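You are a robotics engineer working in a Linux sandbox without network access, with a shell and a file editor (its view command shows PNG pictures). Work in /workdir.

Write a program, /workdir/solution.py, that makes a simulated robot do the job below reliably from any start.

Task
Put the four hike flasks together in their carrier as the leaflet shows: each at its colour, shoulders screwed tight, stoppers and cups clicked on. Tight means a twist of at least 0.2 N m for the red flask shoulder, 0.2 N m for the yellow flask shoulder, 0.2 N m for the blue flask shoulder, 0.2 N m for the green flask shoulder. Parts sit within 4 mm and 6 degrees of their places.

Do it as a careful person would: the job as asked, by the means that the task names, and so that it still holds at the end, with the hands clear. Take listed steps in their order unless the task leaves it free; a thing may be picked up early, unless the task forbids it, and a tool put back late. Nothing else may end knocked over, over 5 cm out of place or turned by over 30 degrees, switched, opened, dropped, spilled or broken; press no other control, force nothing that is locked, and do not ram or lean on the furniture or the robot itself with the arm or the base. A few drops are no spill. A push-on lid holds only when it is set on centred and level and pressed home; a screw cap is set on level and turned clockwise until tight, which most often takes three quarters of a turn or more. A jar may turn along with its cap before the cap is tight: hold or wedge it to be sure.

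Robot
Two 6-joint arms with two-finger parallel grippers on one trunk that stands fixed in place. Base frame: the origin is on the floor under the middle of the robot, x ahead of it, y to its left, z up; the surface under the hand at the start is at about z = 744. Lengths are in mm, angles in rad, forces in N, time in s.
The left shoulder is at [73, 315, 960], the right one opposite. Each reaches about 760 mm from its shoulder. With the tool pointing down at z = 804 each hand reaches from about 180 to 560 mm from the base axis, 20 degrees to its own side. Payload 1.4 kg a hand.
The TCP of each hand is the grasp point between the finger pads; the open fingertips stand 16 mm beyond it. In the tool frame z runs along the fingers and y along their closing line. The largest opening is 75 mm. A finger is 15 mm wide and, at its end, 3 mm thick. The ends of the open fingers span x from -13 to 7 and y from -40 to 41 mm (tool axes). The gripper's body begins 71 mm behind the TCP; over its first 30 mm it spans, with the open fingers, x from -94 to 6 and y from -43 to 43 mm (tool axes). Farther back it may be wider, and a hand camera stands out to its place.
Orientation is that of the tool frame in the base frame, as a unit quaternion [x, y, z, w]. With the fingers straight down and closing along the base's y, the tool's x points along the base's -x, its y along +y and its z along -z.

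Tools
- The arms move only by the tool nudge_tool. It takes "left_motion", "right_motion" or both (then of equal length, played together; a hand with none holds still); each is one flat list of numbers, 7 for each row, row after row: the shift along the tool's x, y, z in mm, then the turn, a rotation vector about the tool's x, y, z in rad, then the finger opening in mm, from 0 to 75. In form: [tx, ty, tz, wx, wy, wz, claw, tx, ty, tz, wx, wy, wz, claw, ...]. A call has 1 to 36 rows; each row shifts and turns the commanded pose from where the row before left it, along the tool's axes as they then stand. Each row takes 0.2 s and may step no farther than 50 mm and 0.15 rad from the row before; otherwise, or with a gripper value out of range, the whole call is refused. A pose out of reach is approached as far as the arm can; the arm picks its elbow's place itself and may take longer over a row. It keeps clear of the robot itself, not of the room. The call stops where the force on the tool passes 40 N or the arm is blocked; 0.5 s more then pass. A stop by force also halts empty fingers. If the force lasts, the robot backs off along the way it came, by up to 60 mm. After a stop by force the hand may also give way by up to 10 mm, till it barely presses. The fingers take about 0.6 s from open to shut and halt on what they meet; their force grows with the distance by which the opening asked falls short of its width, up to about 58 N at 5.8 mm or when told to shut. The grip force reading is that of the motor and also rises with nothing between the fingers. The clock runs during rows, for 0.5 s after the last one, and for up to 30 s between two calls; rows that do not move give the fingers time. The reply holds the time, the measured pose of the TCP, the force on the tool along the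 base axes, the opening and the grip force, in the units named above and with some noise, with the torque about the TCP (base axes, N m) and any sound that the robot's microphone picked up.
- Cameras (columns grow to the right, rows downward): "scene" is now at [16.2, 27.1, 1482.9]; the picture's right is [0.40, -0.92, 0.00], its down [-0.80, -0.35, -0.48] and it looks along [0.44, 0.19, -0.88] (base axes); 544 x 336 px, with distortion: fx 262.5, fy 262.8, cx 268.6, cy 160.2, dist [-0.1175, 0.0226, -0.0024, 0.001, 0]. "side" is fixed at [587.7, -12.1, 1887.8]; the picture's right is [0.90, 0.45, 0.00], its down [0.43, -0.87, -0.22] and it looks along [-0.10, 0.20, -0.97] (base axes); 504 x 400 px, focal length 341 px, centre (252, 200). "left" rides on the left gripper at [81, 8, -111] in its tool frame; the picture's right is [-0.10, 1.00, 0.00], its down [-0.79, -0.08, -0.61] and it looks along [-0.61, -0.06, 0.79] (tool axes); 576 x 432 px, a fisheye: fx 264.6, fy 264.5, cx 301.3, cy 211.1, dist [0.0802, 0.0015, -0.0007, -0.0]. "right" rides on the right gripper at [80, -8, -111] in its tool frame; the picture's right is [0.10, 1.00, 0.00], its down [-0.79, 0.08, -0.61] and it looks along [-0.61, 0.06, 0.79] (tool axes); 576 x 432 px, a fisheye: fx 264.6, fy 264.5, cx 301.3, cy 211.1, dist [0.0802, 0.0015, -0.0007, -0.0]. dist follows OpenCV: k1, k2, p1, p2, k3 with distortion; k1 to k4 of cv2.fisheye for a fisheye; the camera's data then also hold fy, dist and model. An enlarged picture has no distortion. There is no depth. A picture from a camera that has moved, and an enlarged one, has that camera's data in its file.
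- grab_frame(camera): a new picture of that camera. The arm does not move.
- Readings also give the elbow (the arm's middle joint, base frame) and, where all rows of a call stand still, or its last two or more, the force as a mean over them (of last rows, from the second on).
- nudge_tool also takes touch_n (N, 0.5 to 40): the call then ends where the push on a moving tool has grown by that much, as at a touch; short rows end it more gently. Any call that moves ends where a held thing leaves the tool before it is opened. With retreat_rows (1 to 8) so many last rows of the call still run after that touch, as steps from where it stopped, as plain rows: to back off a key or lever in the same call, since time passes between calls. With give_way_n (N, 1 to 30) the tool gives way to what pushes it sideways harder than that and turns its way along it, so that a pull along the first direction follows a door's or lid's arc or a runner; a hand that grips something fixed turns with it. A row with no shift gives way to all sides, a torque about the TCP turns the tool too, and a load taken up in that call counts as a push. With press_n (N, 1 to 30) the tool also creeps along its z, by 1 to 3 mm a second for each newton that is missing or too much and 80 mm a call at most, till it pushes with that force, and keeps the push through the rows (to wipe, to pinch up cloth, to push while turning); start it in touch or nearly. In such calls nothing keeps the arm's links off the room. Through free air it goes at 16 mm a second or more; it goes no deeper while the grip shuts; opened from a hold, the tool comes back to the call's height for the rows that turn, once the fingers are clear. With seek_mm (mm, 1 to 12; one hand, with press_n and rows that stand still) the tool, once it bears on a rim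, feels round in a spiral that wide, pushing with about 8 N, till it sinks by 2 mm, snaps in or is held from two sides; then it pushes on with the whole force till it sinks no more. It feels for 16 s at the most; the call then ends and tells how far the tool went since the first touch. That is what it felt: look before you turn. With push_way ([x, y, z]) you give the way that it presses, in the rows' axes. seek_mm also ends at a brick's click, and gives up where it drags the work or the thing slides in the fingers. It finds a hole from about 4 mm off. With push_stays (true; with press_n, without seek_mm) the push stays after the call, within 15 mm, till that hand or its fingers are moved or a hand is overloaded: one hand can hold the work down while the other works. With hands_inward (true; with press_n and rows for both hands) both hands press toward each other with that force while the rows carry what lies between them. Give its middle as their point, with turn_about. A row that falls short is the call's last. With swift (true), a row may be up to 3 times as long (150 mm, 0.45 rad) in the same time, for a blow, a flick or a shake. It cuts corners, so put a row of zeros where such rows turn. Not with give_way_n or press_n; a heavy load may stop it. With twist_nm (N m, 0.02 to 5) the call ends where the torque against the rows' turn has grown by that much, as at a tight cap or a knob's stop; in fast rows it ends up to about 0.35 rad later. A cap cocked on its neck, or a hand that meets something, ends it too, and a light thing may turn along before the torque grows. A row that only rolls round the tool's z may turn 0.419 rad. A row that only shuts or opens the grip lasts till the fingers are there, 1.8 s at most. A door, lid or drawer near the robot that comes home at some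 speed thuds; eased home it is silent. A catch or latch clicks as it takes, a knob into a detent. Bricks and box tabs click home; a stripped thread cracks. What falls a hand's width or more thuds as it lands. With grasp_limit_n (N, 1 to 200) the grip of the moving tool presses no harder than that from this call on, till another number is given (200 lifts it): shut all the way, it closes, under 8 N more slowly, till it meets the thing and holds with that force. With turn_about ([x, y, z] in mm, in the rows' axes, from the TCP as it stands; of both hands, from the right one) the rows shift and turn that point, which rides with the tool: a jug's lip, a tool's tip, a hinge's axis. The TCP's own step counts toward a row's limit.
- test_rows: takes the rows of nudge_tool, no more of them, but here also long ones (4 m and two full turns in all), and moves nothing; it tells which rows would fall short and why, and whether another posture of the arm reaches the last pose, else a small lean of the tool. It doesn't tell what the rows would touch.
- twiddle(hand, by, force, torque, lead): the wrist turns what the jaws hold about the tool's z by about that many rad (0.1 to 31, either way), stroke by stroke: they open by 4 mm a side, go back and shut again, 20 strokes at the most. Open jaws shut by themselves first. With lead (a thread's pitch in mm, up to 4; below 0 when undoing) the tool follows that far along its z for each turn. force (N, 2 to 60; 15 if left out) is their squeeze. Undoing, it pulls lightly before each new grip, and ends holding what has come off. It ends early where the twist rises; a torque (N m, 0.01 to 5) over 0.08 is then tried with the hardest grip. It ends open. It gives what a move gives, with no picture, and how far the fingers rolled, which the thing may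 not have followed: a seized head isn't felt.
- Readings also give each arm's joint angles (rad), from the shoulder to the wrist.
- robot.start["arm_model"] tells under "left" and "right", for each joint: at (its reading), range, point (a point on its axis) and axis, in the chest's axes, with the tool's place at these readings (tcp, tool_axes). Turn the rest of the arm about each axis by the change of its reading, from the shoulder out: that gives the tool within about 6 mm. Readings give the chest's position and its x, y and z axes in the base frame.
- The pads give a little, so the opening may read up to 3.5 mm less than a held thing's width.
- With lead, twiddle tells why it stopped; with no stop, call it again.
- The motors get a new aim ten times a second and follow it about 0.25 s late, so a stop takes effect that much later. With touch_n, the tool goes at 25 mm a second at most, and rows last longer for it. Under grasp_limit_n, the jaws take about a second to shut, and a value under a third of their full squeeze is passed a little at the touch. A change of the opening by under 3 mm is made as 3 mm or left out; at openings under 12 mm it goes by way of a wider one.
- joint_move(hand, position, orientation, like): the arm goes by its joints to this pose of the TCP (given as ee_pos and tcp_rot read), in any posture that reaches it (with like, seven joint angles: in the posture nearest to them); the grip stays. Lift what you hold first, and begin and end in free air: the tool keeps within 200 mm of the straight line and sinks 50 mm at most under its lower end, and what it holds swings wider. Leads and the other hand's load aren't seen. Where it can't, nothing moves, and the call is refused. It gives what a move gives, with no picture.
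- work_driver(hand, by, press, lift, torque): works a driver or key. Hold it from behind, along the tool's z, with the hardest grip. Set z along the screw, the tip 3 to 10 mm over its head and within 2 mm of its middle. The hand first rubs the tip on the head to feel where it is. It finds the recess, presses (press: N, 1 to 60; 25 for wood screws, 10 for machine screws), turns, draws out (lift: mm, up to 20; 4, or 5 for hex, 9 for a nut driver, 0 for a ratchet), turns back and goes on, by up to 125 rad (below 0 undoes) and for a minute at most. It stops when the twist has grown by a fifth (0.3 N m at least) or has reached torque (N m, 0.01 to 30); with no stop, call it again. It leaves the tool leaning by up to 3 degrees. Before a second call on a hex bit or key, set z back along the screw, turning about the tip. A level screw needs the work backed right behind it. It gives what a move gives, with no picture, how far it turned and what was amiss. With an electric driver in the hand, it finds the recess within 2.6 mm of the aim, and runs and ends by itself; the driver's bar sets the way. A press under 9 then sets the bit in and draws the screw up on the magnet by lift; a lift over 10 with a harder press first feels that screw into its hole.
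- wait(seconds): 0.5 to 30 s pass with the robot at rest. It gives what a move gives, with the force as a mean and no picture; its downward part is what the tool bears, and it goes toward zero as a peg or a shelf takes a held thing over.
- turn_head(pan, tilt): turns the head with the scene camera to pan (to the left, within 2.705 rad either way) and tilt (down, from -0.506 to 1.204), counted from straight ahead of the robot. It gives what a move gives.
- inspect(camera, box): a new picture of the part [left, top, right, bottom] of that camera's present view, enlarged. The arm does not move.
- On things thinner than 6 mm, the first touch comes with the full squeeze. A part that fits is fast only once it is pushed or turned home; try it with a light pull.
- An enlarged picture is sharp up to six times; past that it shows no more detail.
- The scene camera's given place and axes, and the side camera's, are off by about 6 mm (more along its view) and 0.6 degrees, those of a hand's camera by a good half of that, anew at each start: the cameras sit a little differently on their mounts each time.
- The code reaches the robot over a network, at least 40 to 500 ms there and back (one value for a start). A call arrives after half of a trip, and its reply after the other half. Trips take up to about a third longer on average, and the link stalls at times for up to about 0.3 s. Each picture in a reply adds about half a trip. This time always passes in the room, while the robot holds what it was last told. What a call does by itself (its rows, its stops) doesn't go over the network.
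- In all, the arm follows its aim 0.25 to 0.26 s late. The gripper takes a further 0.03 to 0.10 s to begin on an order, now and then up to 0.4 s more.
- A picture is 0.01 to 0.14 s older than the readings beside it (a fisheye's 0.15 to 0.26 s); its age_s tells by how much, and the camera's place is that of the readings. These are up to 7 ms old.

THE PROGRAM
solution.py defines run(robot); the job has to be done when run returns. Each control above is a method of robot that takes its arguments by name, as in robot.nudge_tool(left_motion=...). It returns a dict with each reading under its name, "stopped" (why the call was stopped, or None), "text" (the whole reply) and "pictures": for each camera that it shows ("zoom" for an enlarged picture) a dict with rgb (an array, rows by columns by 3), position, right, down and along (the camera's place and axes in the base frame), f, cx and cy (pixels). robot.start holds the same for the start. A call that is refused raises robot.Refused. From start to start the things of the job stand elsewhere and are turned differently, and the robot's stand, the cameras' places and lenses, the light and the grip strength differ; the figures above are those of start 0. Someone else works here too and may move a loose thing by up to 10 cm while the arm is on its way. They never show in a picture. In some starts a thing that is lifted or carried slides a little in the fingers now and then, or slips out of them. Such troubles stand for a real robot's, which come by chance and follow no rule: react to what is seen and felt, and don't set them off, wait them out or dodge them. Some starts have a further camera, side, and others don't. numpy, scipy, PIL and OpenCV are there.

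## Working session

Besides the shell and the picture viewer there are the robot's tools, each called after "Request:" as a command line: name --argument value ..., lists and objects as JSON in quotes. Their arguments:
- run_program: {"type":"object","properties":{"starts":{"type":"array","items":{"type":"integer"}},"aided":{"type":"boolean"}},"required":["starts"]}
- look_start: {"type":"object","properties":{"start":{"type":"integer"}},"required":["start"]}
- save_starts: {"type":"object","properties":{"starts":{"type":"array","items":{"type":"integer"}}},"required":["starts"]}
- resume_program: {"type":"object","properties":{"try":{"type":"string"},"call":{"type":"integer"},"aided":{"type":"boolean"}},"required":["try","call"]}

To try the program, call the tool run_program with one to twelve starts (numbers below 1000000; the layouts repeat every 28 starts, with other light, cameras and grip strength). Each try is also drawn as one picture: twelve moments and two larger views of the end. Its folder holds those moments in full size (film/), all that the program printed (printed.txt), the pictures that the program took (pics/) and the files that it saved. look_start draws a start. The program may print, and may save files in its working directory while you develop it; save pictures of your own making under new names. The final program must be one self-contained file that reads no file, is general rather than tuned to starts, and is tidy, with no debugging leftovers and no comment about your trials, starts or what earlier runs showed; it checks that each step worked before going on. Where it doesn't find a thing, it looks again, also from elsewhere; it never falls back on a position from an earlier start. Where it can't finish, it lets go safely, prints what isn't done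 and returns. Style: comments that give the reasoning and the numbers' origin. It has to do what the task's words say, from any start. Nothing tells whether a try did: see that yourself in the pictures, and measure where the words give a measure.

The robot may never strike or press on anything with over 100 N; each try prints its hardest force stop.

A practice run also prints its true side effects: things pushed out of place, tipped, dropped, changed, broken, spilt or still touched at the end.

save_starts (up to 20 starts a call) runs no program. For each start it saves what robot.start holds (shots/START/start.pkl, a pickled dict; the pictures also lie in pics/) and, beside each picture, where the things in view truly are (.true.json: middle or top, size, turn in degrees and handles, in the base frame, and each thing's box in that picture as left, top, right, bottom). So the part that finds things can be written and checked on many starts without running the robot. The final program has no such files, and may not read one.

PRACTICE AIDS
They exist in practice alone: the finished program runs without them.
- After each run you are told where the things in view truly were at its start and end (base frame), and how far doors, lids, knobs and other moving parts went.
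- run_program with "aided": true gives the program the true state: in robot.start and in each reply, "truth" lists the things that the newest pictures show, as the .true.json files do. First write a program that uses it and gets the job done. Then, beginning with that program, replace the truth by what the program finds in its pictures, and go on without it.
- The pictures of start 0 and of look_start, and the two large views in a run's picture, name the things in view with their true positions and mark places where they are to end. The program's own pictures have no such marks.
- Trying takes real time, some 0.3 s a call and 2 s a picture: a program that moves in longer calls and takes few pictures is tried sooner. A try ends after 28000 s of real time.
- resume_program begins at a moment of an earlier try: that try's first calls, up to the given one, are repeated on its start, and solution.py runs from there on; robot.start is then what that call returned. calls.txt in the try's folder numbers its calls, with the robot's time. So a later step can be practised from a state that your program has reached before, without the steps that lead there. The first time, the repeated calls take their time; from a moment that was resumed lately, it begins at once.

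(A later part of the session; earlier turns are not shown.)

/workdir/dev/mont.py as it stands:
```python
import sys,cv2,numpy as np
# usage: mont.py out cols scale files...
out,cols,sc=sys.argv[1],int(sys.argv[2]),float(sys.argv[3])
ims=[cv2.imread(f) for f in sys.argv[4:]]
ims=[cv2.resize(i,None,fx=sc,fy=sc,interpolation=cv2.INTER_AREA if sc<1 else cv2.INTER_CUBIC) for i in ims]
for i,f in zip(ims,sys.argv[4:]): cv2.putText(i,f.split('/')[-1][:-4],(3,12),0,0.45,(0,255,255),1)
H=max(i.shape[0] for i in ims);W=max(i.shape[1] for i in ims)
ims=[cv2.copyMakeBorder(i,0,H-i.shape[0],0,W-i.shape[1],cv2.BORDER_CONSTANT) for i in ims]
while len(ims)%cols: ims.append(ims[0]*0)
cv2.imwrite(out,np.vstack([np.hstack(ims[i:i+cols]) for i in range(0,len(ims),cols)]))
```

Request:
run_program --starts '[0,1,2,3,4,5,6,7,8,9,10,11]' --aided true

```text
start 0: the program ran to its end; ended at 758 s after 319 calls; force stops 1, the hardest at 40 N; side effects: flask liner1 is still touched; picture: runs/031_start0/film.png
truly, at the start (base frame, mm): flask carrier middle [492.0, 189.0, 764.0], turned -88.0 degrees; red flask case middle [518.0, 518.0, 807.0], turned 1.0 degrees; flask liner middle [502.0, -258.0, 817.0], turned 17.0 degrees; yellow flask case middle [533.0, 414.0, 807.0], turned 107.0 degrees; flask liner middle [607.0, 141.0, 817.0], turned 63.0 degrees; blue flask case middle [328.0, 557.0, 807.0], turned -89.0 degrees; flask liner middle [491.0, -172.0, 817.0], turned -16.0 degrees; green flask case middle [625.0, 663.0, 807.0], turned 148.0 degrees; flask liner middle [509.0, -71.0, 817.0], turned -71.0 degrees; red flask shoulder middle [311.0, 469.0, 764.0], turned -5.0 degrees; flask stopper middle [426.0, 406.0, 759.0], turned 69.0 degrees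; red flask cup middle [332.0, -217.0, 768.0], turned -93.0 degrees; yellow flask shoulder middle [275.0, 269.0, 764.0], turned 17.0 degrees; flask stopper middle [365.0, 265.0, 759.0], turned -75.0 degrees; yellow flask cup middle [307.0, -98.0, 768.0], turned 30.0 degrees; blue flask shoulder middle [236.0, 580.0, 764.0], turned -11.0 degrees
truly, at the end (base frame, mm): flask carrier middle [492.0, 189.0, 764.0], turned -88.0 degrees; red flask case middle [497.0, 308.0, 814.0], turned -9.0 degrees; flask liner middle [502.0, -258.0, 817.0], turned 17.0 degrees; yellow flask case middle [500.0, 230.0, 814.0], turned 74.0 degrees; flask liner middle [507.0, 66.0, 986.0], turned 47.0 degrees; blue flask case middle [504.0, 149.0, 814.0], turned -163.0 degrees; flask liner middle [491.0, -172.0, 817.0], turned -16.0 degrees; green flask case middle [507.0, 70.0, 814.0], turned 114.0 degrees; flask liner middle [509.0, -71.0, 817.0], turned -71.0 degrees; red flask shoulder middle [311.0, 469.0, 764.0], turned -5.0 degrees; flask stopper middle [426.0, 406.0, 759.0], turned 69.0 degrees; red flask cup middle [332.0, -217.0, 768.0], turned -93.0 degrees; yellow flask shoulder middle [275.0, 269.0, 764.0], turned 17.0 degrees; flask stopper middle [365.0, 265.0, 759.0], turned -75.0 degrees; yellow flask cup middle [307.0, -98.0, 768.0], turned 30.0 degrees; blue flask shoulder middle [236.0, 580.0, 764.0], turned -11.0 degrees
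too many mishaps
[1, 1, 1, 1] mishaps 5 real 987

start 1: the program ran to its end; ended at 445 s after 182 calls; force stops 0; side effects: none; picture: runs/031_start1/film.png
truly, at the start (base frame, mm): flask carrier middle [565.0, 193.0, 752.0], turned -86.0 degrees; red flask case middle [468.0, 427.0, 794.0], turned -49.0 degrees; flask liner middle [649.0, -17.0, 805.0], turned -17.0 degrees; yellow flask case middle [592.0, 478.0, 794.0], turned -169.0 degrees; flask liner middle [512.0, -311.0, 805.0], turned -67.0 degrees; blue flask case middle [442.0, 631.0, 794.0], turned 83.0 degrees; flask liner middle [679.0, -133.0, 805.0], turned -70.0 degrees; green flask case middle [672.0, 293.0, 794.0], turned 161.0 degrees; flask liner middle [540.0, -53.0, 805.0], turned -32.0 degrees; red flask shoulder middle [319.0, 510.0, 752.0], turned -36.0 degrees; flask stopper middle [559.0, 399.0, 747.0], turned 124.0 degrees; red flask cup middle [552.0, -221.0, 755.0], turned -83.0 degrees; yellow flask shoulder middle [391.0, 196.0, 752.0], turned 16.0 degrees; flask stopper middle [469.0, 248.0, 747.0], turned -86.0 degrees; yellow flask cup middle [433.0, -103.0, 755.0], turned 42.0 degrees; blue flask shoulder middle [426.0, 517.0, 752.0], turned -166.0 degrees
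truly, at the end (base frame, mm): flask carrier middle [565.0, 193.0, 752.0], turned -86.0 degrees; red flask case middle [567.0, 313.0, 801.0], turned -65.0 degrees; flask liner middle [649.0, -17.0, 805.0], turned -17.0 degrees; yellow flask case middle [572.0, 234.0, 801.0], turned 169.0 degrees; flask liner middle [512.0, -311.0, 805.0], turned -67.0 degrees; blue flask case middle [577.0, 154.0, 801.0], turned 23.0 degrees; flask liner middle [679.0, -133.0, 805.0], turned -70.0 degrees; green flask case middle [755.0, 171.0, 762.0], turned 10.0 degrees; flask liner middle [540.0, -53.0, 805.0], turned -32.0 degrees; red flask shoulder middle [319.0, 510.0, 752.0], turned -36.0 degrees; flask stopper middle [559.0, 399.0, 747.0], turned 124.0 degrees; red flask cup middle [552.0, -221.0, 755.0], turned -83.0 degrees; yellow flask shoulder middle [391.0, 196.0, 752.0], turned 16.0 degrees; flask stopper middle [469.0, 248.0, 747.0], turned -86.0 degrees; yellow flask cup middle [433.0, -103.0, 755.0], turned 42.0 degrees; blue flask shoulder middle [426.0, 517.0, 752.0], turned -166.0 degrees
too many mishaps
[1, 1, 1, 0] mishaps 5 real 655

start 2: the program ran to its end; ended at 2886 s after 1074 calls; force stops 0; side effects: flask cup red is still touched; picture: runs/031_start2/film.png
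truly, at the start (base frame, mm): flask carrier middle [557.0, 217.0, 767.0], turned -95.0 degrees; red flask case middle [529.0, 473.0, 809.0], turned -173.0 degrees; flask liner middle [434.0, -285.0, 820.0], turned 62.0 degrees; yellow flask case middle [689.0, 380.0, 809.0], turned -173.0 degrees; flask liner middle [675.0, -194.0, 820.0], turned -131.0 degrees; blue flask case middle [722.0, 535.0, 809.0], turned -7.0 degrees; flask liner middle [678.0, -102.0, 820.0], turned -148.0 degrees; green flask case middle [509.0, 587.0, 809.0], turned -143.0 degrees; flask liner middle [680.0, 57.0, 820.0], turned -153.0 degrees; red flask shoulder middle [383.0, 551.0, 767.0], turned -107.0 degrees; flask stopper middle [462.0, 351.0, 762.0], turned -102.0 degrees; red flask cup middle [328.0, -98.0, 770.0], turned 106.0 degrees; yellow flask shoulder middle [360.0, 300.0, 767.0], turned 146.0 degrees; flask stopper middle [448.0, 298.0, 762.0], turned -74.0 degrees; yellow flask cup middle [456.0, -39.0, 770.0], turned -129.0 degrees; blue flask shoulder middle [528.0, 726.0, 767.0], turned 138.0 degrees
truly, at the end (base frame, mm): flask carrier middle [557.0, 217.0, 767.0], turned -95.0 degrees; red flask case middle [579.0, 336.0, 816.0], turned 99.0 degrees; flask liner middle [557.0, 97.0, 832.0], turned 22.0 degrees; yellow flask case middle [572.0, 257.0, 816.0], turned 54.0 degrees; flask liner middle [563.0, 176.0, 832.0], turned -135.0 degrees; blue flask case middle [563.0, 176.0, 816.0], turned -106.0 degrees; flask liner middle [572.0, 256.0, 832.0], turned 140.0 degrees; green flask case middle [557.0, 97.0, 816.0], turned 91.0 degrees; flask liner middle [580.0, 336.0, 832.0], turned 133.0 degrees; red flask shoulder middle [579.0, 336.0, 887.0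], turned 152.0 degrees; flask stopper middle [572.0, 256.0, 906.0], turned -113.0 degrees; red flask cup middle [575.0, 332.0, 983.0], turned -174.0 degrees; yellow flask shoulder middle [572.0, 257.0, 887.0], turned 22.0 degrees; flask stopper middle [563.0, 176.0, 906.0], turned -133.0 degrees; yellow flask cup middle [456.0, -39.0, 770.0], turned -129.0 degrees; blue flask shoulder middle [563.0, 176.0, 887.0], turned -9.0 degrees
too many mishaps
[4, 4, 4, 4] mishaps 5 real 3351

start 3: the program ran to its end; ended at 1916 s after 813 calls; force stops 0; side effects: flask stopper1 is still touched; picture: runs/031_start3/film.png
truly, at the start (base frame, mm): flask carrier middle [477.0, 232.0, 760.0], turned -96.0 degrees; red flask case middle [462.0, 704.0, 802.0], turned -84.0 degrees; flask liner middle [596.0, 123.0, 813.0], turned -50.0 degrees; yellow flask case middle [606.0, 231.0, 802.0], turned -140.0 degrees; flask liner middle [517.0, -139.0, 813.0], turned -43.0 degrees; blue flask case middle [449.0, 574.0, 802.0], turned 100.0 degrees; flask liner middle [445.0, -41.0, 813.0], turned 139.0 degrees; green flask case middle [511.0, 452.0, 802.0], turned -122.0 degrees; flask liner middle [468.0, -243.0, 813.0], turned -54.0 degrees; red flask shoulder middle [354.0, 490.0, 760.0], turned -99.0 degrees; flask stopper middle [389.0, 333.0, 755.0], turned -89.0 degrees; red flask cup middle [295.0, -231.0, 763.0], turned 0.0 degrees; yellow flask shoulder middle [315.0, 302.0, 760.0], turned -166.0 degrees; flask stopper middle [307.0, 223.0, 755.0], turned -75.0 degrees; yellow flask cup middle [358.0, -88.0, 763.0], turned -93.0 degrees; blue flask shoulder middle [352.0, 588.0, 760.0], turned 4.0 degrees
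truly, at the end (base frame, mm): flask carrier middle [476.0, 232.0, 760.0], turned -96.0 degrees; red flask case middle [499.0, 351.0, 809.0], turned 77.0 degrees; flask liner middle [499.0, 350.0, 825.0], turned -179.0 degrees; yellow flask case middle [490.0, 270.0, 809.0], turned 115.0 degrees; flask liner middle [483.0, 192.0, 825.0], turned -174.0 degrees; blue flask case middle [483.0, 192.0, 809.0], turned -117.0 degrees; flask liner middle [473.0, 110.0, 825.0], turned 9.0 degrees; green flask case middle [473.0, 111.0, 809.0], turned 26.0 degrees; flask liner middle [489.0, 270.0, 825.0], turned -134.0 degrees; red flask shoulder middle [499.0, 351.0, 880.0], turned 60.0 degrees; flask stopper middle [389.0, 333.0, 755.0], turned -89.0 degrees; red flask cup middle [295.0, -231.0, 763.0], turned 0.0 degrees; yellow flask shoulder middle [490.0, 270.0, 880.0], turned -9.0 degrees; flask stopper middle [469.0, 110.0, 954.0], turned -54.0 degrees; yellow flask cup middle [358.0, -88.0, 763.0], turned -93.0 degrees; blue flask shoulder middle [483.0, 192.0, 880.0], turned 108.0 degrees
too many mishaps
[3, 3, 3, 3] mishaps 5 real 2404

start 4: the program ran to its end; ended at 776 s after 355 calls; force stops 0; side effects: flask liner3 is still touched; picture: runs/031_start4/film.png
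truly, at the start (base frame, mm): flask carrier middle [538.0, 193.0, 765.0], turned -95.0 degrees; red flask case middle [391.0, 705.0, 807.0], turned 124.0 degrees; flask liner middle [633.0, 28.0, 818.0], turned 144.0 degrees; yellow flask case middle [656.0, 300.0, 807.0], turned 67.0 degrees; flask liner middle [493.0, -166.0, 818.0], turned 94.0 degrees; blue flask case middle [628.0, 645.0, 807.0], turned -108.0 degrees; flask liner middle [636.0, 120.0, 818.0], turned 32.0 degrees; green flask case middle [563.0, 456.0, 807.0], turned -93.0 degrees; flask liner middle [395.0, -84.0, 818.0], turned 83.0 degrees; red flask shoulder middle [365.0, 477.0, 765.0], turned -72.0 degrees; flask stopper middle [440.0, 288.0, 760.0], turned -71.0 degrees; red flask cup middle [321.0, -175.0, 768.0], turned -92.0 degrees; yellow flask shoulder middle [337.0, 241.0, 765.0], turned -77.0 degrees; flask stopper middle [449.0, 221.0, 760.0], turned 24.0 degrees; yellow flask cup middle [301.0, -82.0, 768.0], turned -65.0 degrees; blue flask shoulder middle [517.0, 599.0, 765.0], turned -112.0 degrees
truly, at the end (base frame, mm): flask carrier middle [538.0, 193.0, 765.0], turned -95.0 degrees; red flask case middle [557.0, 312.0, 814.0], turned 76.0 degrees; flask liner middle [633.0, 28.0, 818.0], turned 144.0 degrees; yellow flask case middle [550.0, 232.0, 814.0], turned 43.0 degrees; flask liner middle [493.0, -166.0, 818.0], turned 94.0 degrees; blue flask case middle [543.0, 153.0, 814.0], turned -148.0 degrees; flask liner middle [636.0, 120.0, 818.0], turned 32.0 degrees; green flask case middle [536.0, 74.0, 814.0], turned -136.0 degrees; flask liner middle [537.0, 71.0, 989.0], turned 103.0 degrees; red flask shoulder middle [365.0, 477.0, 765.0], turned -72.0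 degrees; flask stopper middle [440.0, 288.0, 760.0], turned -71.0 degrees; red flask cup middle [321.0, -175.0, 768.0], turned -92.0 degrees; yellow flask shoulder middle [337.0, 241.0, 765.0], turned -77.0 degrees; flask stopper middle [449.0, 221.0, 760.0], turned 24.0 degrees; yellow flask cup middle [301.0, -82.0, 768.0], turned -65.0 degrees; blue flask shoulder middle [517.0, 599.0, 765.0], turned -112.0 degrees
too many mishaps
[1, 1, 1, 1] mishaps 5 real 1054

start 5: the program ran to its end; ended at 901 s after 402 calls; force stops 0; side effects: flask liner1 is still touched; picture: runs/031_start5/film.png
truly, at the start (base frame, mm): flask carrier middle [587.0, 303.0, 759.0], turned 72.0 degrees; red flask case middle [470.0, 572.0, 801.0], turned -8.0 degrees; flask liner middle [516.0, -152.0, 812.0], turned 174.0 degrees; yellow flask case middle [614.0, 540.0, 801.0], turned -147.0 degrees; flask liner middle [477.0, 7.0, 812.0], turned -3.0 degrees; blue flask case middle [568.0, 652.0, 801.0], turned 88.0 degrees; flask liner middle [444.0, -76.0, 812.0], turned -176.0 degrees; green flask case middle [527.0, 790.0, 801.0], turned -39.0 degrees; flask liner middle [697.0, -3.0, 812.0], turned 15.0 degrees; red flask shoulder middle [356.0, 546.0, 759.0], turned -27.0 degrees; flask stopper middle [437.0, 368.0, 754.0], turned -90.0 degrees; red flask cup middle [388.0, -162.0, 762.0], turned -114.0 degrees; yellow flask shoulder middle [366.0, 314.0, 759.0], turned 102.0 degrees; flask stopper middle [434.0, 311.0, 754.0], turned -81.0 degrees; yellow flask cup middle [358.0, -5.0, 762.0], turned -57.0 degrees; blue flask shoulder middle [373.0, 679.0, 759.0], turned -126.0 degrees
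truly, at the end (base frame, mm): flask carrier middle [587.0, 303.0, 759.0], turned 72.0 degrees; red flask case middle [540.0, 193.0, 808.0], turned -51.0 degrees; flask liner middle [516.0, -152.0, 812.0], turned 174.0 degrees; yellow flask case middle [566.0, 268.0, 808.0], turned 180.0 degrees; flask liner middle [608.0, 420.0, 977.0], turned 40.0 degrees; blue flask case middle [589.0, 344.0, 808.0], turned 70.0 degrees; flask liner middle [444.0, -76.0, 812.0], turned -176.0 degrees; green flask case middle [614.0, 420.0, 808.0], turned -57.0 degrees; flask liner middle [697.0, -3.0, 812.0], turned 15.0 degrees; red flask shoulder middle [356.0, 546.0, 759.0], turned -27.0 degrees; flask stopper middle [437.0, 368.0, 754.0], turned -90.0 degrees; red flask cup middle [388.0, -162.0, 762.0], turned -114.0 degrees; yellow flask shoulder middle [366.0, 314.0, 759.0], turned 102.0 degrees; flask stopper middle [434.0, 311.0, 754.0], turned -81.0 degrees; yellow flask cup middle [358.0, -5.0, 762.0], turned -57.0 degrees; blue flask shoulder middle [373.0, 679.0, 759.0], turned -126.0 degrees
too many mishaps
[1, 1, 1, 1] mishaps 5 real 1138

start 6: the program ran to its end; ended at 720 s after 333 calls; force stops 0; side effects: flask liner1 is still touched; picture: runs/031_start6/film.png
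truly, at the start (base frame, mm): flask carrier middle [584.0, 264.0, 755.0], turned -90.0 degrees; red flask case middle [419.0, 478.0, 798.0], turned -66.0 degrees; flask liner middle [658.0, -65.0, 808.0], turned 76.0 degrees; yellow flask case middle [529.0, 529.0, 798.0], turned -1.0 degrees; flask liner middle [490.0, -57.0, 808.0], turned 123.0 degrees; blue flask case middle [652.0, 573.0, 798.0], turned 136.0 degrees; flask liner middle [584.0, -149.0, 808.0], turned -18.0 degrees; green flask case middle [417.0, 634.0, 798.0], turned 94.0 degrees; flask liner middle [432.0, -164.0, 808.0], turned 97.0 degrees; red flask shoulder middle [326.0, 528.0, 755.0], turned 18.0 degrees; flask stopper middle [475.0, 361.0, 750.0], turned -76.0 degrees; red flask cup middle [330.0, -126.0, 759.0], turned -107.0 degrees; yellow flask shoulder middle [360.0, 333.0, 755.0], turned 159.0 degrees; flask stopper middle [485.0, 286.0, 750.0], turned 10.0 degrees; yellow flask cup middle [448.0, 33.0, 759.0], turned -69.0 degrees; blue flask shoulder middle [273.0, 669.0, 755.0], turned 143.0 degrees
truly, at the end (base frame, mm): flask carrier middle [584.0, 264.0, 755.0], turned -90.0 degrees; red flask case middle [592.0, 384.0, 805.0], turned -80.0 degrees; flask liner middle [658.0, -65.0, 808.0], turned 76.0 degrees; yellow flask case middle [593.0, 305.0, 805.0], turned -29.0 degrees; flask liner middle [588.0, 142.0, 974.0], turned 142.0 degrees; blue flask case middle [593.0, 224.0, 805.0], turned 107.0 degrees; flask liner middle [584.0, -149.0, 808.0], turned -18.0 degrees; green flask case middle [594.0, 144.0, 805.0], turned 33.0 degrees; flask liner middle [432.0, -164.0, 808.0], turned 97.0 degrees; red flask shoulder middle [326.0, 528.0, 755.0], turned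 18.0 degrees; flask stopper middle [475.0, 361.0, 750.0], turned -76.0 degrees; red flask cup middle [330.0, -126.0, 759.0], turned -107.0 degrees; yellow flask shoulder middle [360.0, 333.0, 755.0], turned 159.0 degrees; flask stopper middle [485.0, 286.0, 750.0], turned 10.0 degrees; yellow flask cup middle [448.0, 33.0, 759.0], turned -69.0 degrees; blue flask shoulder middle [273.0, 669.0, 755.0], turned 143.0 degrees
too many mishaps
[1, 1, 1, 1] mishaps 5 real 966

start 7: the program ran to its end; ended at 2098 s after 866 calls; force stops 0; side effects: flask stopper3 is still touched; picture: runs/031_start7/film.png
truly, at the start (base frame, mm): flask carrier middle [493.0, 217.0, 755.0], turned -73.0 degrees; red flask case middle [485.0, 675.0, 797.0], turned -114.0 degrees; flask liner middle [521.0, -142.0, 808.0], turned -121.0 degrees; yellow flask case middle [636.0, 503.0, 797.0], turned -18.0 degrees; flask liner middle [516.0, -8.0, 808.0], turned 175.0 degrees; blue flask case middle [231.0, 630.0, 797.0], turned 52.0 degrees; flask liner middle [612.0, -124.0, 808.0], turned 137.0 degrees; green flask case middle [337.0, 476.0, 797.0], turned -37.0 degrees; flask liner middle [422.0, -253.0, 808.0], turned -71.0 degrees; red flask shoulder middle [226.0, 446.0, 755.0], turned -164.0 degrees; flask stopper middle [321.0, 270.0, 750.0], turned -93.0 degrees; red flask cup middle [425.0, -171.0, 758.0], turned 1.0 degrees; yellow flask shoulder middle [336.0, 360.0, 755.0], turned 175.0 degrees; flask stopper middle [346.0, 197.0, 750.0], turned -102.0 degrees; yellow flask cup middle [233.0, 7.0, 758.0], turned -146.0 degrees; blue flask shoulder middle [189.0, 532.0, 755.0], turned -77.0 degrees
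truly, at the end (base frame, mm): flask carrier middle [493.0, 217.0, 755.0], turned -73.0 degrees; red flask case middle [467.0, 336.0, 804.0], turned 153.0 degrees; flask liner middle [513.0, 183.0, 820.0], turned 171.0 degrees; yellow flask case middle [491.0, 259.0, 804.0], turned 173.0 degrees; flask liner middle [539.0, 106.0, 820.0], turned 122.0 degrees; blue flask case middle [514.0, 183.0, 804.0], turned -118.0 degrees; flask liner middle [467.0, 336.0, 820.0], turned 130.0 degrees; green flask case middle [538.0, 106.0, 804.0], turned -178.0 degrees; flask liner middle [491.0, 259.0, 820.0], turned -174.0 degrees; red flask shoulder middle [467.0, 336.0, 875.0], turned 109.0 degrees; flask stopper middle [321.0, 270.0, 750.0], turned -93.0 degrees; red flask cup middle [425.0, -171.0, 758.0], turned 1.0 degrees; yellow flask shoulder middle [491.0, 259.0, 875.0], turned -19.0 degrees; flask stopper middle [346.0, 197.0, 750.0], turned -102.0 degrees; yellow flask cup middle [233.0, 7.0, 758.0], turned -146.0 degrees; blue flask shoulder middle [514.0, 183.0, 875.0], turned 47.0 degrees
too many mishaps
[3, 3, 3, 3] mishaps 5 real 2543

start 8: the program ran to its end; ended at 2354 s after 892 calls; force stops 0; side effects: flask cup blue is still touched; picture: runs/031_start8/film.png
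truly, at the start (base frame, mm): flask carrier middle [501.0, 144.0, 766.0], turned -94.0 degrees; red flask case middle [562.0, 397.0, 809.0], turned -58.0 degrees; flask liner middle [625.0, -232.0, 819.0], turned 104.0 degrees; yellow flask case middle [518.0, 546.0, 809.0], turned -94.0 degrees; flask liner middle [546.0, -152.0, 819.0], turned -131.0 degrees; blue flask case middle [678.0, 410.0, 809.0], turned -76.0 degrees; flask liner middle [614.0, 17.0, 819.0], turned 12.0 degrees; green flask case middle [622.0, 238.0, 809.0], turned 134.0 degrees; flask liner middle [510.0, -293.0, 819.0], turned 37.0 degrees; red flask shoulder middle [339.0, 423.0, 766.0], turned 148.0 degrees; flask stopper middle [411.0, 280.0, 761.0], turned -109.0 degrees; red flask cup middle [369.0, -252.0, 770.0], turned -55.0 degrees; yellow flask shoulder middle [298.0, 198.0, 766.0], turned -112.0 degrees; flask stopper middle [397.0, 214.0, 761.0], turned -81.0 degrees; yellow flask cup middle [436.0, -123.0, 770.0], turned 75.0 degrees; blue flask shoulder middle [359.0, 618.0, 766.0], turned -50.0 degrees
truly, at the end (base frame, mm): flask carrier middle [501.0, 144.0, 766.0], turned -94.0 degrees; red flask case middle [520.0, 264.0, 816.0], turned 118.0 degrees; flask liner middle [521.0, 264.0, 831.0], turned 5.0 degrees; yellow flask case middle [515.0, 183.0, 816.0], turned 62.0 degrees; flask liner middle [514.0, 183.0, 831.0], turned 82.0 degrees; blue flask case middle [508.0, 104.0, 816.0], turned 95.0 degrees; flask liner middle [508.0, 105.0, 831.0], turned -139.0 degrees; green flask case middle [501.0, 24.0, 816.0], turned -48.0 degrees; flask liner middle [501.0, 23.0, 831.0], turned -72.0 degrees; red flask shoulder middle [520.0, 264.0, 886.0], turned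 -58.0 degrees; flask stopper middle [501.0, 23.0, 905.0], turned -139.0 degrees; red flask cup middle [369.0, -252.0, 770.0], turned -55.0 degrees; yellow flask shoulder middle [515.0, 183.0, 886.0], turned 116.0 degrees; flask stopper middle [508.0, 105.0, 905.0], turned -115.0 degrees; yellow flask cup middle [436.0, -123.0, 770.0], turned 75.0 degrees; blue flask shoulder middle [508.0, 104.0, 886.0], turned 70.0 degrees
too many mishaps
[4, 4, 4, 4] mishaps 5 real 2846

start 9: the program ran to its end; ended at 801 s after 361 calls; force stops 0; side effects: flask liner0 is still touched; picture: runs/031_start9/film.png
truly, at the start (base frame, mm): flask carrier middle [557.0, 277.0, 769.0], turned -87.0 degrees; red flask case middle [474.0, 515.0, 811.0], turned -17.0 degrees; flask liner middle [543.0, -13.0, 822.0], turned -114.0 degrees; yellow flask case middle [672.0, 317.0, 811.0], turned 98.0 degrees; flask liner middle [518.0, -193.0, 822.0], turned 14.0 degrees; blue flask case middle [602.0, 789.0, 811.0], turned -73.0 degrees; flask liner middle [595.0, -107.0, 822.0], turned 30.0 degrees; green flask case middle [658.0, 586.0, 811.0], turned 176.0 degrees; flask liner middle [697.0, -11.0, 822.0], turned -17.0 degrees; red flask shoulder middle [375.0, 554.0, 769.0], turned -103.0 degrees; flask stopper middle [437.0, 421.0, 764.0], turned -81.0 degrees; red flask cup middle [407.0, -104.0, 772.0], turned -101.0 degrees; yellow flask shoulder middle [331.0, 359.0, 769.0], turned 3.0 degrees; flask stopper middle [424.0, 347.0, 764.0], turned -94.0 degrees; yellow flask cup middle [421.0, -16.0, 772.0], turned -79.0 degrees; blue flask shoulder middle [314.0, 661.0, 769.0], turned -97.0 degrees
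truly, at the end (base frame, mm): flask carrier middle [557.0, 277.0, 769.0], turned -87.0 degrees; red flask case middle [561.0, 397.0, 818.0], turned -34.0 degrees; flask liner middle [570.0, 156.0, 982.0], turned -95.0 degrees; yellow flask case middle [564.0, 318.0, 818.0], turned 97.0 degrees; flask liner middle [518.0, -193.0, 822.0], turned 14.0 degrees; blue flask case middle [569.0, 238.0, 818.0], turned -104.0 degrees; flask liner middle [595.0, -107.0, 822.0], turned 30.0 degrees; green flask case middle [574.0, 158.0, 818.0], turned 137.0 degrees; flask liner middle [697.0, -11.0, 822.0], turned -17.0 degrees; red flask shoulder middle [375.0, 554.0, 769.0], turned -103.0 degrees; flask stopper middle [437.0, 421.0, 764.0], turned -81.0 degrees; red flask cup middle [407.0, -104.0, 772.0], turned -101.0 degrees; yellow flask shoulder middle [331.0, 359.0, 769.0], turned 3.0 degrees; flask stopper middle [424.0, 347.0, 764.0], turned -94.0 degrees; yellow flask cup middle [421.0, -16.0, 772.0], turned -79.0 degrees; blue flask shoulder middle [314.0, 661.0, 769.0], turned -97.0 degrees
too many mishaps
[1, 1, 1, 1] mishaps 5 real 1013

start 10: the program ran to its end; ended at 744 s after 344 calls; force stops 0; side effects: flask liner3 is still touched; picture: runs/031_start10/film.png
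truly, at the start (base frame, mm): flask carrier middle [594.0, 191.0, 757.0], turned -92.0 degrees; red flask case middle [597.0, 504.0, 799.0], turned -19.0 degrees; flask liner middle [713.0, 172.0, 810.0], turned -113.0 degrees; yellow flask case middle [560.0, 631.0, 799.0], turned 144.0 degrees; flask liner middle [579.0, -226.0, 810.0], turned 169.0 degrees; blue flask case middle [718.0, 463.0, 799.0], turned 92.0 degrees; flask liner middle [660.0, -89.0, 810.0], turned 38.0 degrees; green flask case middle [422.0, 658.0, 799.0], turned -140.0 degrees; flask liner middle [420.0, -118.0, 810.0], turned 100.0 degrees; red flask shoulder middle [368.0, 479.0, 757.0], turned -1.0 degrees; flask stopper middle [482.0, 323.0, 752.0], turned -99.0 degrees; red flask cup middle [487.0, -257.0, 760.0], turned -16.0 degrees; yellow flask shoulder middle [411.0, 258.0, 757.0], turned -75.0 degrees; flask stopper middle [454.0, 105.0, 752.0], turned -98.0 degrees; yellow flask cup middle [323.0, -77.0, 760.0], turned 10.0 degrees; blue flask shoulder middle [484.0, 525.0, 757.0], turned -95.0 degrees
truly, at the end (base frame, mm): flask carrier middle [594.0, 191.0, 757.0], turned -92.0 degrees; red flask case middle [608.0, 311.0, 806.0], turned -43.0 degrees; flask liner middle [713.0, 172.0, 810.0], turned -113.0 degrees; yellow flask case middle [604.0, 231.0, 806.0], turned 104.0 degrees; flask liner middle [579.0, -226.0, 810.0], turned 169.0 degrees; blue flask case middle [601.0, 151.0, 806.0], turned 81.0 degrees; flask liner middle [660.0, -89.0, 810.0], turned 38.0 degrees; green flask case middle [598.0, 71.0, 806.0], turned 152.0 degrees; flask liner middle [590.0, 70.0, 976.0], turned 164.0 degrees; red flask shoulder middle [368.0, 479.0, 757.0], turned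 -1.0 degrees; flask stopper middle [482.0, 323.0, 752.0], turned -99.0 degrees; red flask cup middle [487.0, -257.0, 760.0], turned -16.0 degrees; yellow flask shoulder middle [411.0, 258.0, 757.0], turned -75.0 degrees; flask stopper middle [454.0, 105.0, 752.0], turned -98.0 degrees; yellow flask cup middle [323.0, -77.0, 760.0], turned 10.0 degrees; blue flask shoulder middle [484.0, 525.0, 757.0], turned -95.0 degrees
too many mishaps
[1, 1, 1, 1] mishaps 5 real 943

start 11: the program ran to its end; ended at 727 s after 341 calls; force stops 0; side effects: flask liner1 is still touched; picture: runs/031_start11/film.png
truly, at the start (base frame, mm): flask carrier middle [564.0, 183.0, 761.0], turned -94.0 degrees; red flask case middle [532.0, 427.0, 803.0], turned -112.0 degrees; flask liner middle [654.0, -99.0, 814.0], turned 138.0 degrees; yellow flask case middle [686.0, 232.0, 803.0], turned 124.0 degrees; flask liner middle [513.0, -95.0, 814.0], turned 133.0 degrees; blue flask case middle [465.0, 535.0, 803.0], turned -61.0 degrees; flask liner middle [449.0, -315.0, 814.0], turned -75.0 degrees; green flask case middle [745.0, 436.0, 803.0], turned 117.0 degrees; flask liner middle [773.0, -224.0, 814.0], turned -130.0 degrees; red flask shoulder middle [367.0, 520.0, 761.0], turned 110.0 degrees; flask stopper middle [448.0, 277.0, 756.0], turned -95.0 degrees; red flask cup middle [386.0, -225.0, 764.0], turned 27.0 degrees; yellow flask shoulder middle [345.0, 274.0, 761.0], turned -50.0 degrees; flask stopper middle [466.0, 207.0, 756.0], turned -8.0 degrees; yellow flask cup middle [408.0, -72.0, 764.0], turned -93.0 degrees; blue flask shoulder middle [496.0, 666.0, 761.0], turned -24.0 degrees
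truly, at the end (base frame, mm): flask carrier middle [564.0, 183.0, 761.0], turned -94.0 degrees; red flask case middle [582.0, 301.0, 810.0], turned -130.0 degrees; flask liner middle [654.0, -99.0, 814.0], turned 138.0 degrees; yellow flask case middle [577.0, 222.0, 810.0], turned 126.0 degrees; flask liner middle [563.0, 64.0, 981.0], turned 147.0 degrees; blue flask case middle [572.0, 142.0, 810.0], turned -106.0 degrees; flask liner middle [449.0, -315.0, 814.0], turned -75.0 degrees; green flask case middle [566.0, 62.0, 810.0], turned 103.0 degrees; flask liner middle [773.0, -224.0, 814.0], turned -130.0 degrees; red flask shoulder middle [367.0, 520.0, 761.0], turned 110.0 degrees; flask stopper middle [448.0, 277.0, 756.0], turned -95.0 degrees; red flask cup middle [386.0, -225.0, 764.0], turned 27.0 degrees; yellow flask shoulder middle [345.0, 274.0, 761.0], turned -50.0 degrees; flask stopper middle [466.0, 207.0, 756.0], turned -8.0 degrees; yellow flask cup middle [408.0, -72.0, 764.0], turned -93.0 degrees; blue flask shoulder middle [496.0, 666.0, 761.0], turned -24.0 degrees
too many mishaps
[1, 1, 1, 1] mishaps 5 real 958
```

```bash
cd /workdir; for s in 0 1 2 3 4 5 6 7 8 9 10 11; do echo "== $s"; grep -E "Mishap|TRUE MOVE" runs/031_start$s/log.txt | cut -c1-170 | head -12; done
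```

```text
== 0
174/443 Mishap: the carrier is no longer where it was.
223/553 Mishap: the carrier is no longer where it was.
233/576 Mishap: the left arm stopped in row 6 (left hand): the force on the tool passed its limit at 40 N (the readings are from after the stop); the commanded pose is no
274/662 Mishap: the carrier is no longer where it was.
319/758 Mishap: the carrier is no longer where it was.
== 1
135/369 Mishap: the left arm stopped in row 7 (left hand): the held thing left the tool; the commanded pose is now the measured one.
152/393 Mishap: none of the parts that are due can be found and reached.
162/422 Mishap: none of the parts that are due can be found and reached.
172/431 Mishap: none of the parts that are due can be found and reached.
182/440 Mishap: none of the parts that are due can be found and reached.
== 2
83/218 Mishap: the carrier is no longer where it was.
834/2290 Mishap: the carrier is no longer where it was.
900/2447 Mishap: the carrier is no longer where it was.
1036/2806 Mishap: the carrier is no longer where it was.
1074/2886 Mishap: the carrier is no longer where it was.
== 3
161/376 Mishap: the carrier is no longer where it was.
289/663 Mishap: the carrier is no longer where it was.
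302/694   TRUE MOVE (8, 'flask liner') [430.0, 21.0, 814.0] -> [434.0, 19.0, 813.0] 0
731/1761 Mishap: the carrier is no longer where it was.
769/1831 Mishap: the carrier is no longer where it was.
813/1916 Mishap: the carrier is no longer where it was.
== 4
189/454 Mishap: the carrier is no longer where it was.
228/528 Mishap: the carrier is no longer where it was.
268/605 Mishap: the carrier is no longer where it was.
312/693 Mishap: the carrier is no longer where it was.
355/776 Mishap: the carrier is no longer where it was.
== 5
201/491 Mishap: the green case does not go into the green flask.
210/511   TRUE MOVE (7, 'green flask case') [445.0, 587.0, 805.0] -> [448.0, 588.0, 801.0] 0
270/633 Mishap: the carrier is no longer where it was.
315/724 Mishap: the carrier is no longer where it was.
358/810 Mishap: the carrier is no longer where it was.
402/900 Mishap: the carrier is no longer where it was.
== 6
87/208 Mishap: the carrier is no longer where it was.
131/293 Mishap: the carrier is no longer where it was.
252/564 Mishap: the carrier is no longer where it was.
292/642 Mishap: the carrier is no longer where it was.
333/720 Mishap: the carrier is no longer where it was.
== 7
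598/1488 Mishap: the right arm would meet the robot.
748/1868 Mishap: the carrier is no longer where it was.
788/1947 Mishap: the carrier is no longer where it was.
827/2022 Mishap: the carrier is no longer where it was.
866/2098 Mishap: the carrier is no longer where it was.
== 8
205/541   TRUE MOVE (6, 'flask liner') [512.0, 101.0, 833.0] -> [507.0, 104.0, 831.0] 0
408/1100   TRUE MOVE (12, 'yellow flask shoulder') [512.0, 180.0, 891.0] -> [515.0, 183.0, 891.0] 0
416/1125   TRUE MOVE (12, 'yellow flask shoulder') [512.0, 180.0, 890.0] -> [515.0, 183.0, 890.0] 0
546/1498 Mishap: the green shoulder is no longer where it was.
574/1568 Mishap: the carrier is no longer where it was.
724/1958 Mishap: the stopper did not click.
768/2051 Mishap: the carrier is no longer where it was.
892/2353 Mishap: the carrier is no longer where it was.
== 9
193/467 Mishap: the carrier is no longer where it was.
236/555 Mishap: the carrier is no longer where it was.
279/641 Mishap: the carrier is no longer where it was.
319/718 Mishap: the carrier is no longer where it was.
361/801 Mishap: the carrier is no longer where it was.
== 10
143/343   TRUE MOVE (5, 'blue flask case') [718.0, 463.0, 799.0] -> [717.0, 467.0, 799.0] 0
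175/420 Mishap: the carrier is no longer where it was.
217/501 Mishap: the carrier is no longer where it was.
258/579 Mishap: the carrier is no longer where it was.
300/659 Mishap: the carrier is no longer where it was.
344/744 Mishap: the carrier is no longer where it was.
== 11
178/416 Mishap: the carrier is no longer where it was.
219/494 Mishap: the carrier is no longer where it was.
261/574 Mishap: the carrier is no longer where it was.
300/649 Mishap: the carrier is no longer where it was.
341/727 Mishap: the carrier is no longer where it was.
```

```bash
cd /workdir; tail -n 60 runs/031_start5/log.txt | cut -c1-200
```

```text
249/581   settle x1 [-0.7 -0.5 -0.8] [ -1. -21.  -7. -15.  -1.  -1.]
250/581   look 4/4 green case:0.90 green case est[610. 424. 854.] err[-2.7  3.5  1. ] tilt 0.2/1
250/581   lined case TRUE rel well [-1.6  0.8 44.4] tilt 1
253/596   push 4 [1.9 0.8] TRUE rel well [-1.6 -0.2  2.4] tilt 1
253/596   inserted [1.9 0.8] TRUE rel well [-1.6 -0.2  2.4] tilt 1
257/601   look 4/4 green case est[611. 424. 809.] err[-3.3  3.7  0.9] tilt 0.1/0
257/601 end [ 0.2 -3.1] 0.85
257/601 DONE green case TRUE rel well [ 0.   0.  -0.6] tilt 0
257/601 MOVE liner -> green left tilt 0.8 cost 3.0 real 888
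260/609   look 6/6 liner est[474.  10. 814.] err[-2.9  2.6  2. ] tilt 0.0/0
261/613   settle x1 [ 2.1 -1.   9.4] [ -1.  -4. -10.  -2.  -2.  -3.]
264/622   settle x2 [-0.4 -1.2 -0.1] [ 1. -9. -0. -3. -2. -1.]
265/622   look 6/7 liner est[473.  10. 814.] err[-3.5  3.   2. ] tilt 0.0/0
266/624   closed 31.4 pad in part [  1.6  -1.  136.7] liner est[473.   9. 814.] err[-3.1  4.1  2. ] tilt 0.1/0
270/633   look 2/2 liner:0.81 liner est[602. 424. 980.] err[-4.3  3.3  0.8] tilt 2.8/1
270/633 Mishap: the carrier is no longer where it was.
273/640   look 11/11 liner:0.85 liner est[436. 127. 851.] err[-2.6  3.   2.8] tilt 0.7/1
276/649   settle x2 [-0.1  1.   0.4] [ -4. -10.  -6. -19.  -3.  -2.]
277/649   look 11/12 liner:0.83 liner est[441. 127. 826.] err[-2.9  2.9  3.1] tilt 0.3/2
278/653   settle x1 [-0.2 -0.4  0.3] [ -3.  -9.  -7. -17.  -1.   0.]
279/653   look 12/12 liner:0.87 liner est[440. 125. 825.] err[-2.9  3.6  2.4] tilt 0.1/2
279/653   lined liner TRUE rel well [-171.  -299.     4.2] tilt 2
284/664   look 11/12 liner est[442. 122. 815.] err[-4.4  3.9  3. ] tilt 0.0/0
299/679   look 22/22 liner est[441. 121. 816.] err[-4.9  3.1  3.5] tilt 0.0/0
299/679 MOVE liner -> green left tilt 0.8 cost 2.8 real 959
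303/693   look 11/12 liner est[441. 121. 816.] err[-4.7  3.5  3.5] tilt 0.0/0
305/701   settle x2 [-1.5 -0.7 -0.6] [-0.  0. -9.  0. -4. -1.]
309/713   settle x3 [ 0.4  0.6 -1.3] [ 2. -3. -2. -1. -1. -1.]
310/713   look 11/11 liner est[442. 122. 815.] err[-3.9  3.6  3.5] tilt 0.0/0
311/716   closed 31.4 pad in part [  0.4  -0.1 136.7] liner est[442. 121. 815.] err[-4.2  2.7  3.5] tilt 0.1/0
315/724   look 2/2 liner:0.82 liner est[600. 420. 976.] err[-4.6  2.9  2.4] tilt 2.9/1
315/724 Mishap: the carrier is no longer where it was.
318/730   look 11/11 liner:0.88 liner est[437. 128. 847.] err[-4.   3.5  2.6] tilt 1.5/0
323/746   settle x4 [ 0.  -0.4 -1.1] [ -2. -11.  -5. -20.  -1.   0.]
324/746   look 12/12 liner:0.87 liner est[441. 125. 825.] err[-3.   3.6  2.9] tilt 0.1/2
324/746   lined liner TRUE rel well [-170.  -299.     3.2] tilt 2
329/757   look 11/12 liner est[445. 122. 815.] err[-4.1  3.2  3.4] tilt 0.0/0
344/772   look 22/22 liner est[445. 121. 816.] err[-4.3  2.4  4. ] tilt 0.0/0
344/772 MOVE liner -> green left tilt 0.8 cost 2.8 real 1037
348/787   look 11/12 liner est[445. 122. 816.] err[-4.2  2.8  3.9] tilt 0.0/0
350/794   settle x2 [ 1.  -1.5  0.7] [-1. -3. -6.  2. -0.  1.]
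352/800   settle x1 [-0.  -0.3  0.4] [ 0. -2. -4. -1.  0.  0.]
353/800   look 11/11 liner est[446. 122. 816.] err[-3.3  2.9  3.9] tilt 0.0/0
354/802   closed 31.4 pad in part [  0.   -0.  138.4] liner est[445. 121. 816.] err[-3.6  2.8  3.9] tilt 0.1/1
358/810   look 2/2 liner:0.79 liner est[604. 421. 978.] err[-4.6  3.2  2.6] tilt 2.7/1
358/810 Mishap: the carrier is no longer where it was.
361/817   look 11/11 liner:0.83 liner est[435. 126. 850.] err[-3.9  3.3  3.7] tilt 1.1/1
367/837   settle x5 [-0.4 -0.4 -0.6] [ -1. -10. -11. -15.  -1.   0.]
368/837   look 12/12 liner:0.86 liner est[441. 125. 826.] err[-3.3  2.8  2.7] tilt 0.1/2
368/837   lined liner TRUE rel well [-170.  -298.     4.2] tilt 2
373/847   look 11/12 liner est[441. 123. 816.] err[-4.6  3.8  3.8] tilt 0.0/0
388/862   look 22/22 liner est[441. 122. 816.] err[-4.5  3.   4.4] tilt 0.0/0
388/862 MOVE liner -> green left tilt 0.8 cost 2.8 real 1113
392/877   look 11/12 liner est[442. 122. 816.] err[-3.9  3.2  4.4] tilt 0.0/0
394/884   settle x2 [ 0.3 -0.3  0.6] [-2.  1. -5. -4. -1.  1.]
396/890   settle x1 [-1.5  0.7 -2.4] [ -2.  -0. -12.   1.  -1.   1.]
397/890   look 11/12 liner est[443. 122. 816.] err[-2.9  3.2  4.4] tilt 0.0/0
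398/892   closed 31.4 pad in part [ -1.8   0.6 135.6] liner est[443. 121. 816.] err[-3.3  2.1  4.3] tilt 0.1/1
402/900   look 2/2 liner:0.73 liner est[604. 422. 979.] err[-4.1  2.   2.1] tilt 2.6/1
402/900 Mishap: the carrier is no longer where it was.
```

```bash
cd /workdir; python dev/mont.py /tmp/m.jpg 3 1 runs/031_start5/v0270.jpg runs/031_start2/v0083.jpg runs/031_start2/v0834.jpg runs/031_start2/v1036.jpg runs/031_start6/v0087.jpg runs/031_start8/v0574.jpg; cat dev/load.py dev/ed.py
```

```text
import glob,pickle,time,sys,os
os.environ.setdefault('OMP_NUM_THREADS','1'); os.environ.setdefault('OPENBLAS_NUM_THREADS','1')
for _f in sorted(glob.glob('/workdir/src/*.py')): exec(compile(open(_f).read(),_f,'exec'))
np.set_printoptions(precision=2,suppress=True,linewidth=170); cv2.setNumThreads(1)
def paint(pic,outs,s=1,labels=None):
    im=cv2.resize(pic.rgb[...,::-1],None,fx=s,fy=s,interpolation=cv2.INTER_CUBIC)
    for k,o in enumerate(outs):
        for u,v in (o.pixels+.5)*s-.5: cv2.circle(im,(int(round(u)),int(round(v))),1,(255,0,255),-1)
        if labels and len(o.pixels): cv2.putText(im,labels[k],tuple((o.pixels.mean(0)*s).astype(int)),0,.45,(255,255,0),1)
    return im
def grid(ims,n):
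    h=max(i.shape[0] for i in ims); w=max(i.shape[1] for i in ims); ims=[np.pad(i,((0,h-i.shape[0]),(0,w-i.shape[1]),(0,0))) for i in ims]
    while len(ims)%n: ims.append(0*ims[0])
    return np.vstack([np.hstack(ims[i:i+n]) for i in range(0,len(ims),n)])
def true_of(T,th):
    c=[t for t in T if t['name'].endswith(th.kind) and (th.colour not in COLOURS or t['name'].startswith(th.colour))]
    return min(c,key=lambda t:np.linalg.norm(t['centre']-th.middle())) if c else None
def replay(run,n):
    """world, picture and camera of the look at call n"""
    from PIL import Image
    W=World(); TH=[W.carrier,W.leaflet]+W.parts
    S=[s for s in pickle.load(open(run+'/snap.pkl','rb')) if s['side']]
    P=sorted([p for p in glob.glob(run+'/pics/*.png') if ('left' in p or 'right' in p) and not os.path.basename(p).startswith('000')],key=lambda p:(int(os.path.basename(p).split('_')[0]),p))
    s,p=next((s,p) for s,p in zip(S,P[-len(S):]) if s['n']==n)
    for side,(q,e,sh,w) in s['hands'].items():
        h=W.hands[side]; h.q=q; h.width=w; W.state[h.entries]=np.r_[e,np.zeros(6),sh]
    W.covariance*=1e-4; W.table.attach(None,frame(place=s['table']*UP),FIXED); h=W.hands[s['side']]
    for th,(pose,par) in zip(TH,s['things']):
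        if par!='NoneType': th.put({'Hand':h,'Thing':W.carrier}.get(par,W.table),pose,np.r_[1,1,.3,.003,.003,.003])
    h.camera.attach(h,s['cam'],FIXED)
    return W,Picture(dict(s['data'],rgb=np.array(Image.open(p).convert('RGB')))),h.camera,s
import glob
def sub(a,b,n=1):
    hit=[f for f in sorted(glob.glob('/workdir/src/*.py')) if a in open(f).read()]
    assert len(hit)==1,(len(hit),a[:80]); s=open(hit[0]).read(); assert n==0 or s.count(a)==n,(s.count(a),a[:80]); open(hit[0],'w').write(s.replace(a,b))
def between(a,z,b):
    """replace from the start of a up to (not including) z"""
    hit=[f for f in sorted(glob.glob('/workdir/src/*.py')) if a in open(f).read()]
    assert len(hit)==1,(len(hit),a[:80]); s=open(hit[0]).read(); assert s.count(a)==1,a; i=s.index(a); j=s.index(z,i+len(a)) if z else len(s); open(hit[0],'w').write(s[:i]+b+s[j:])
```

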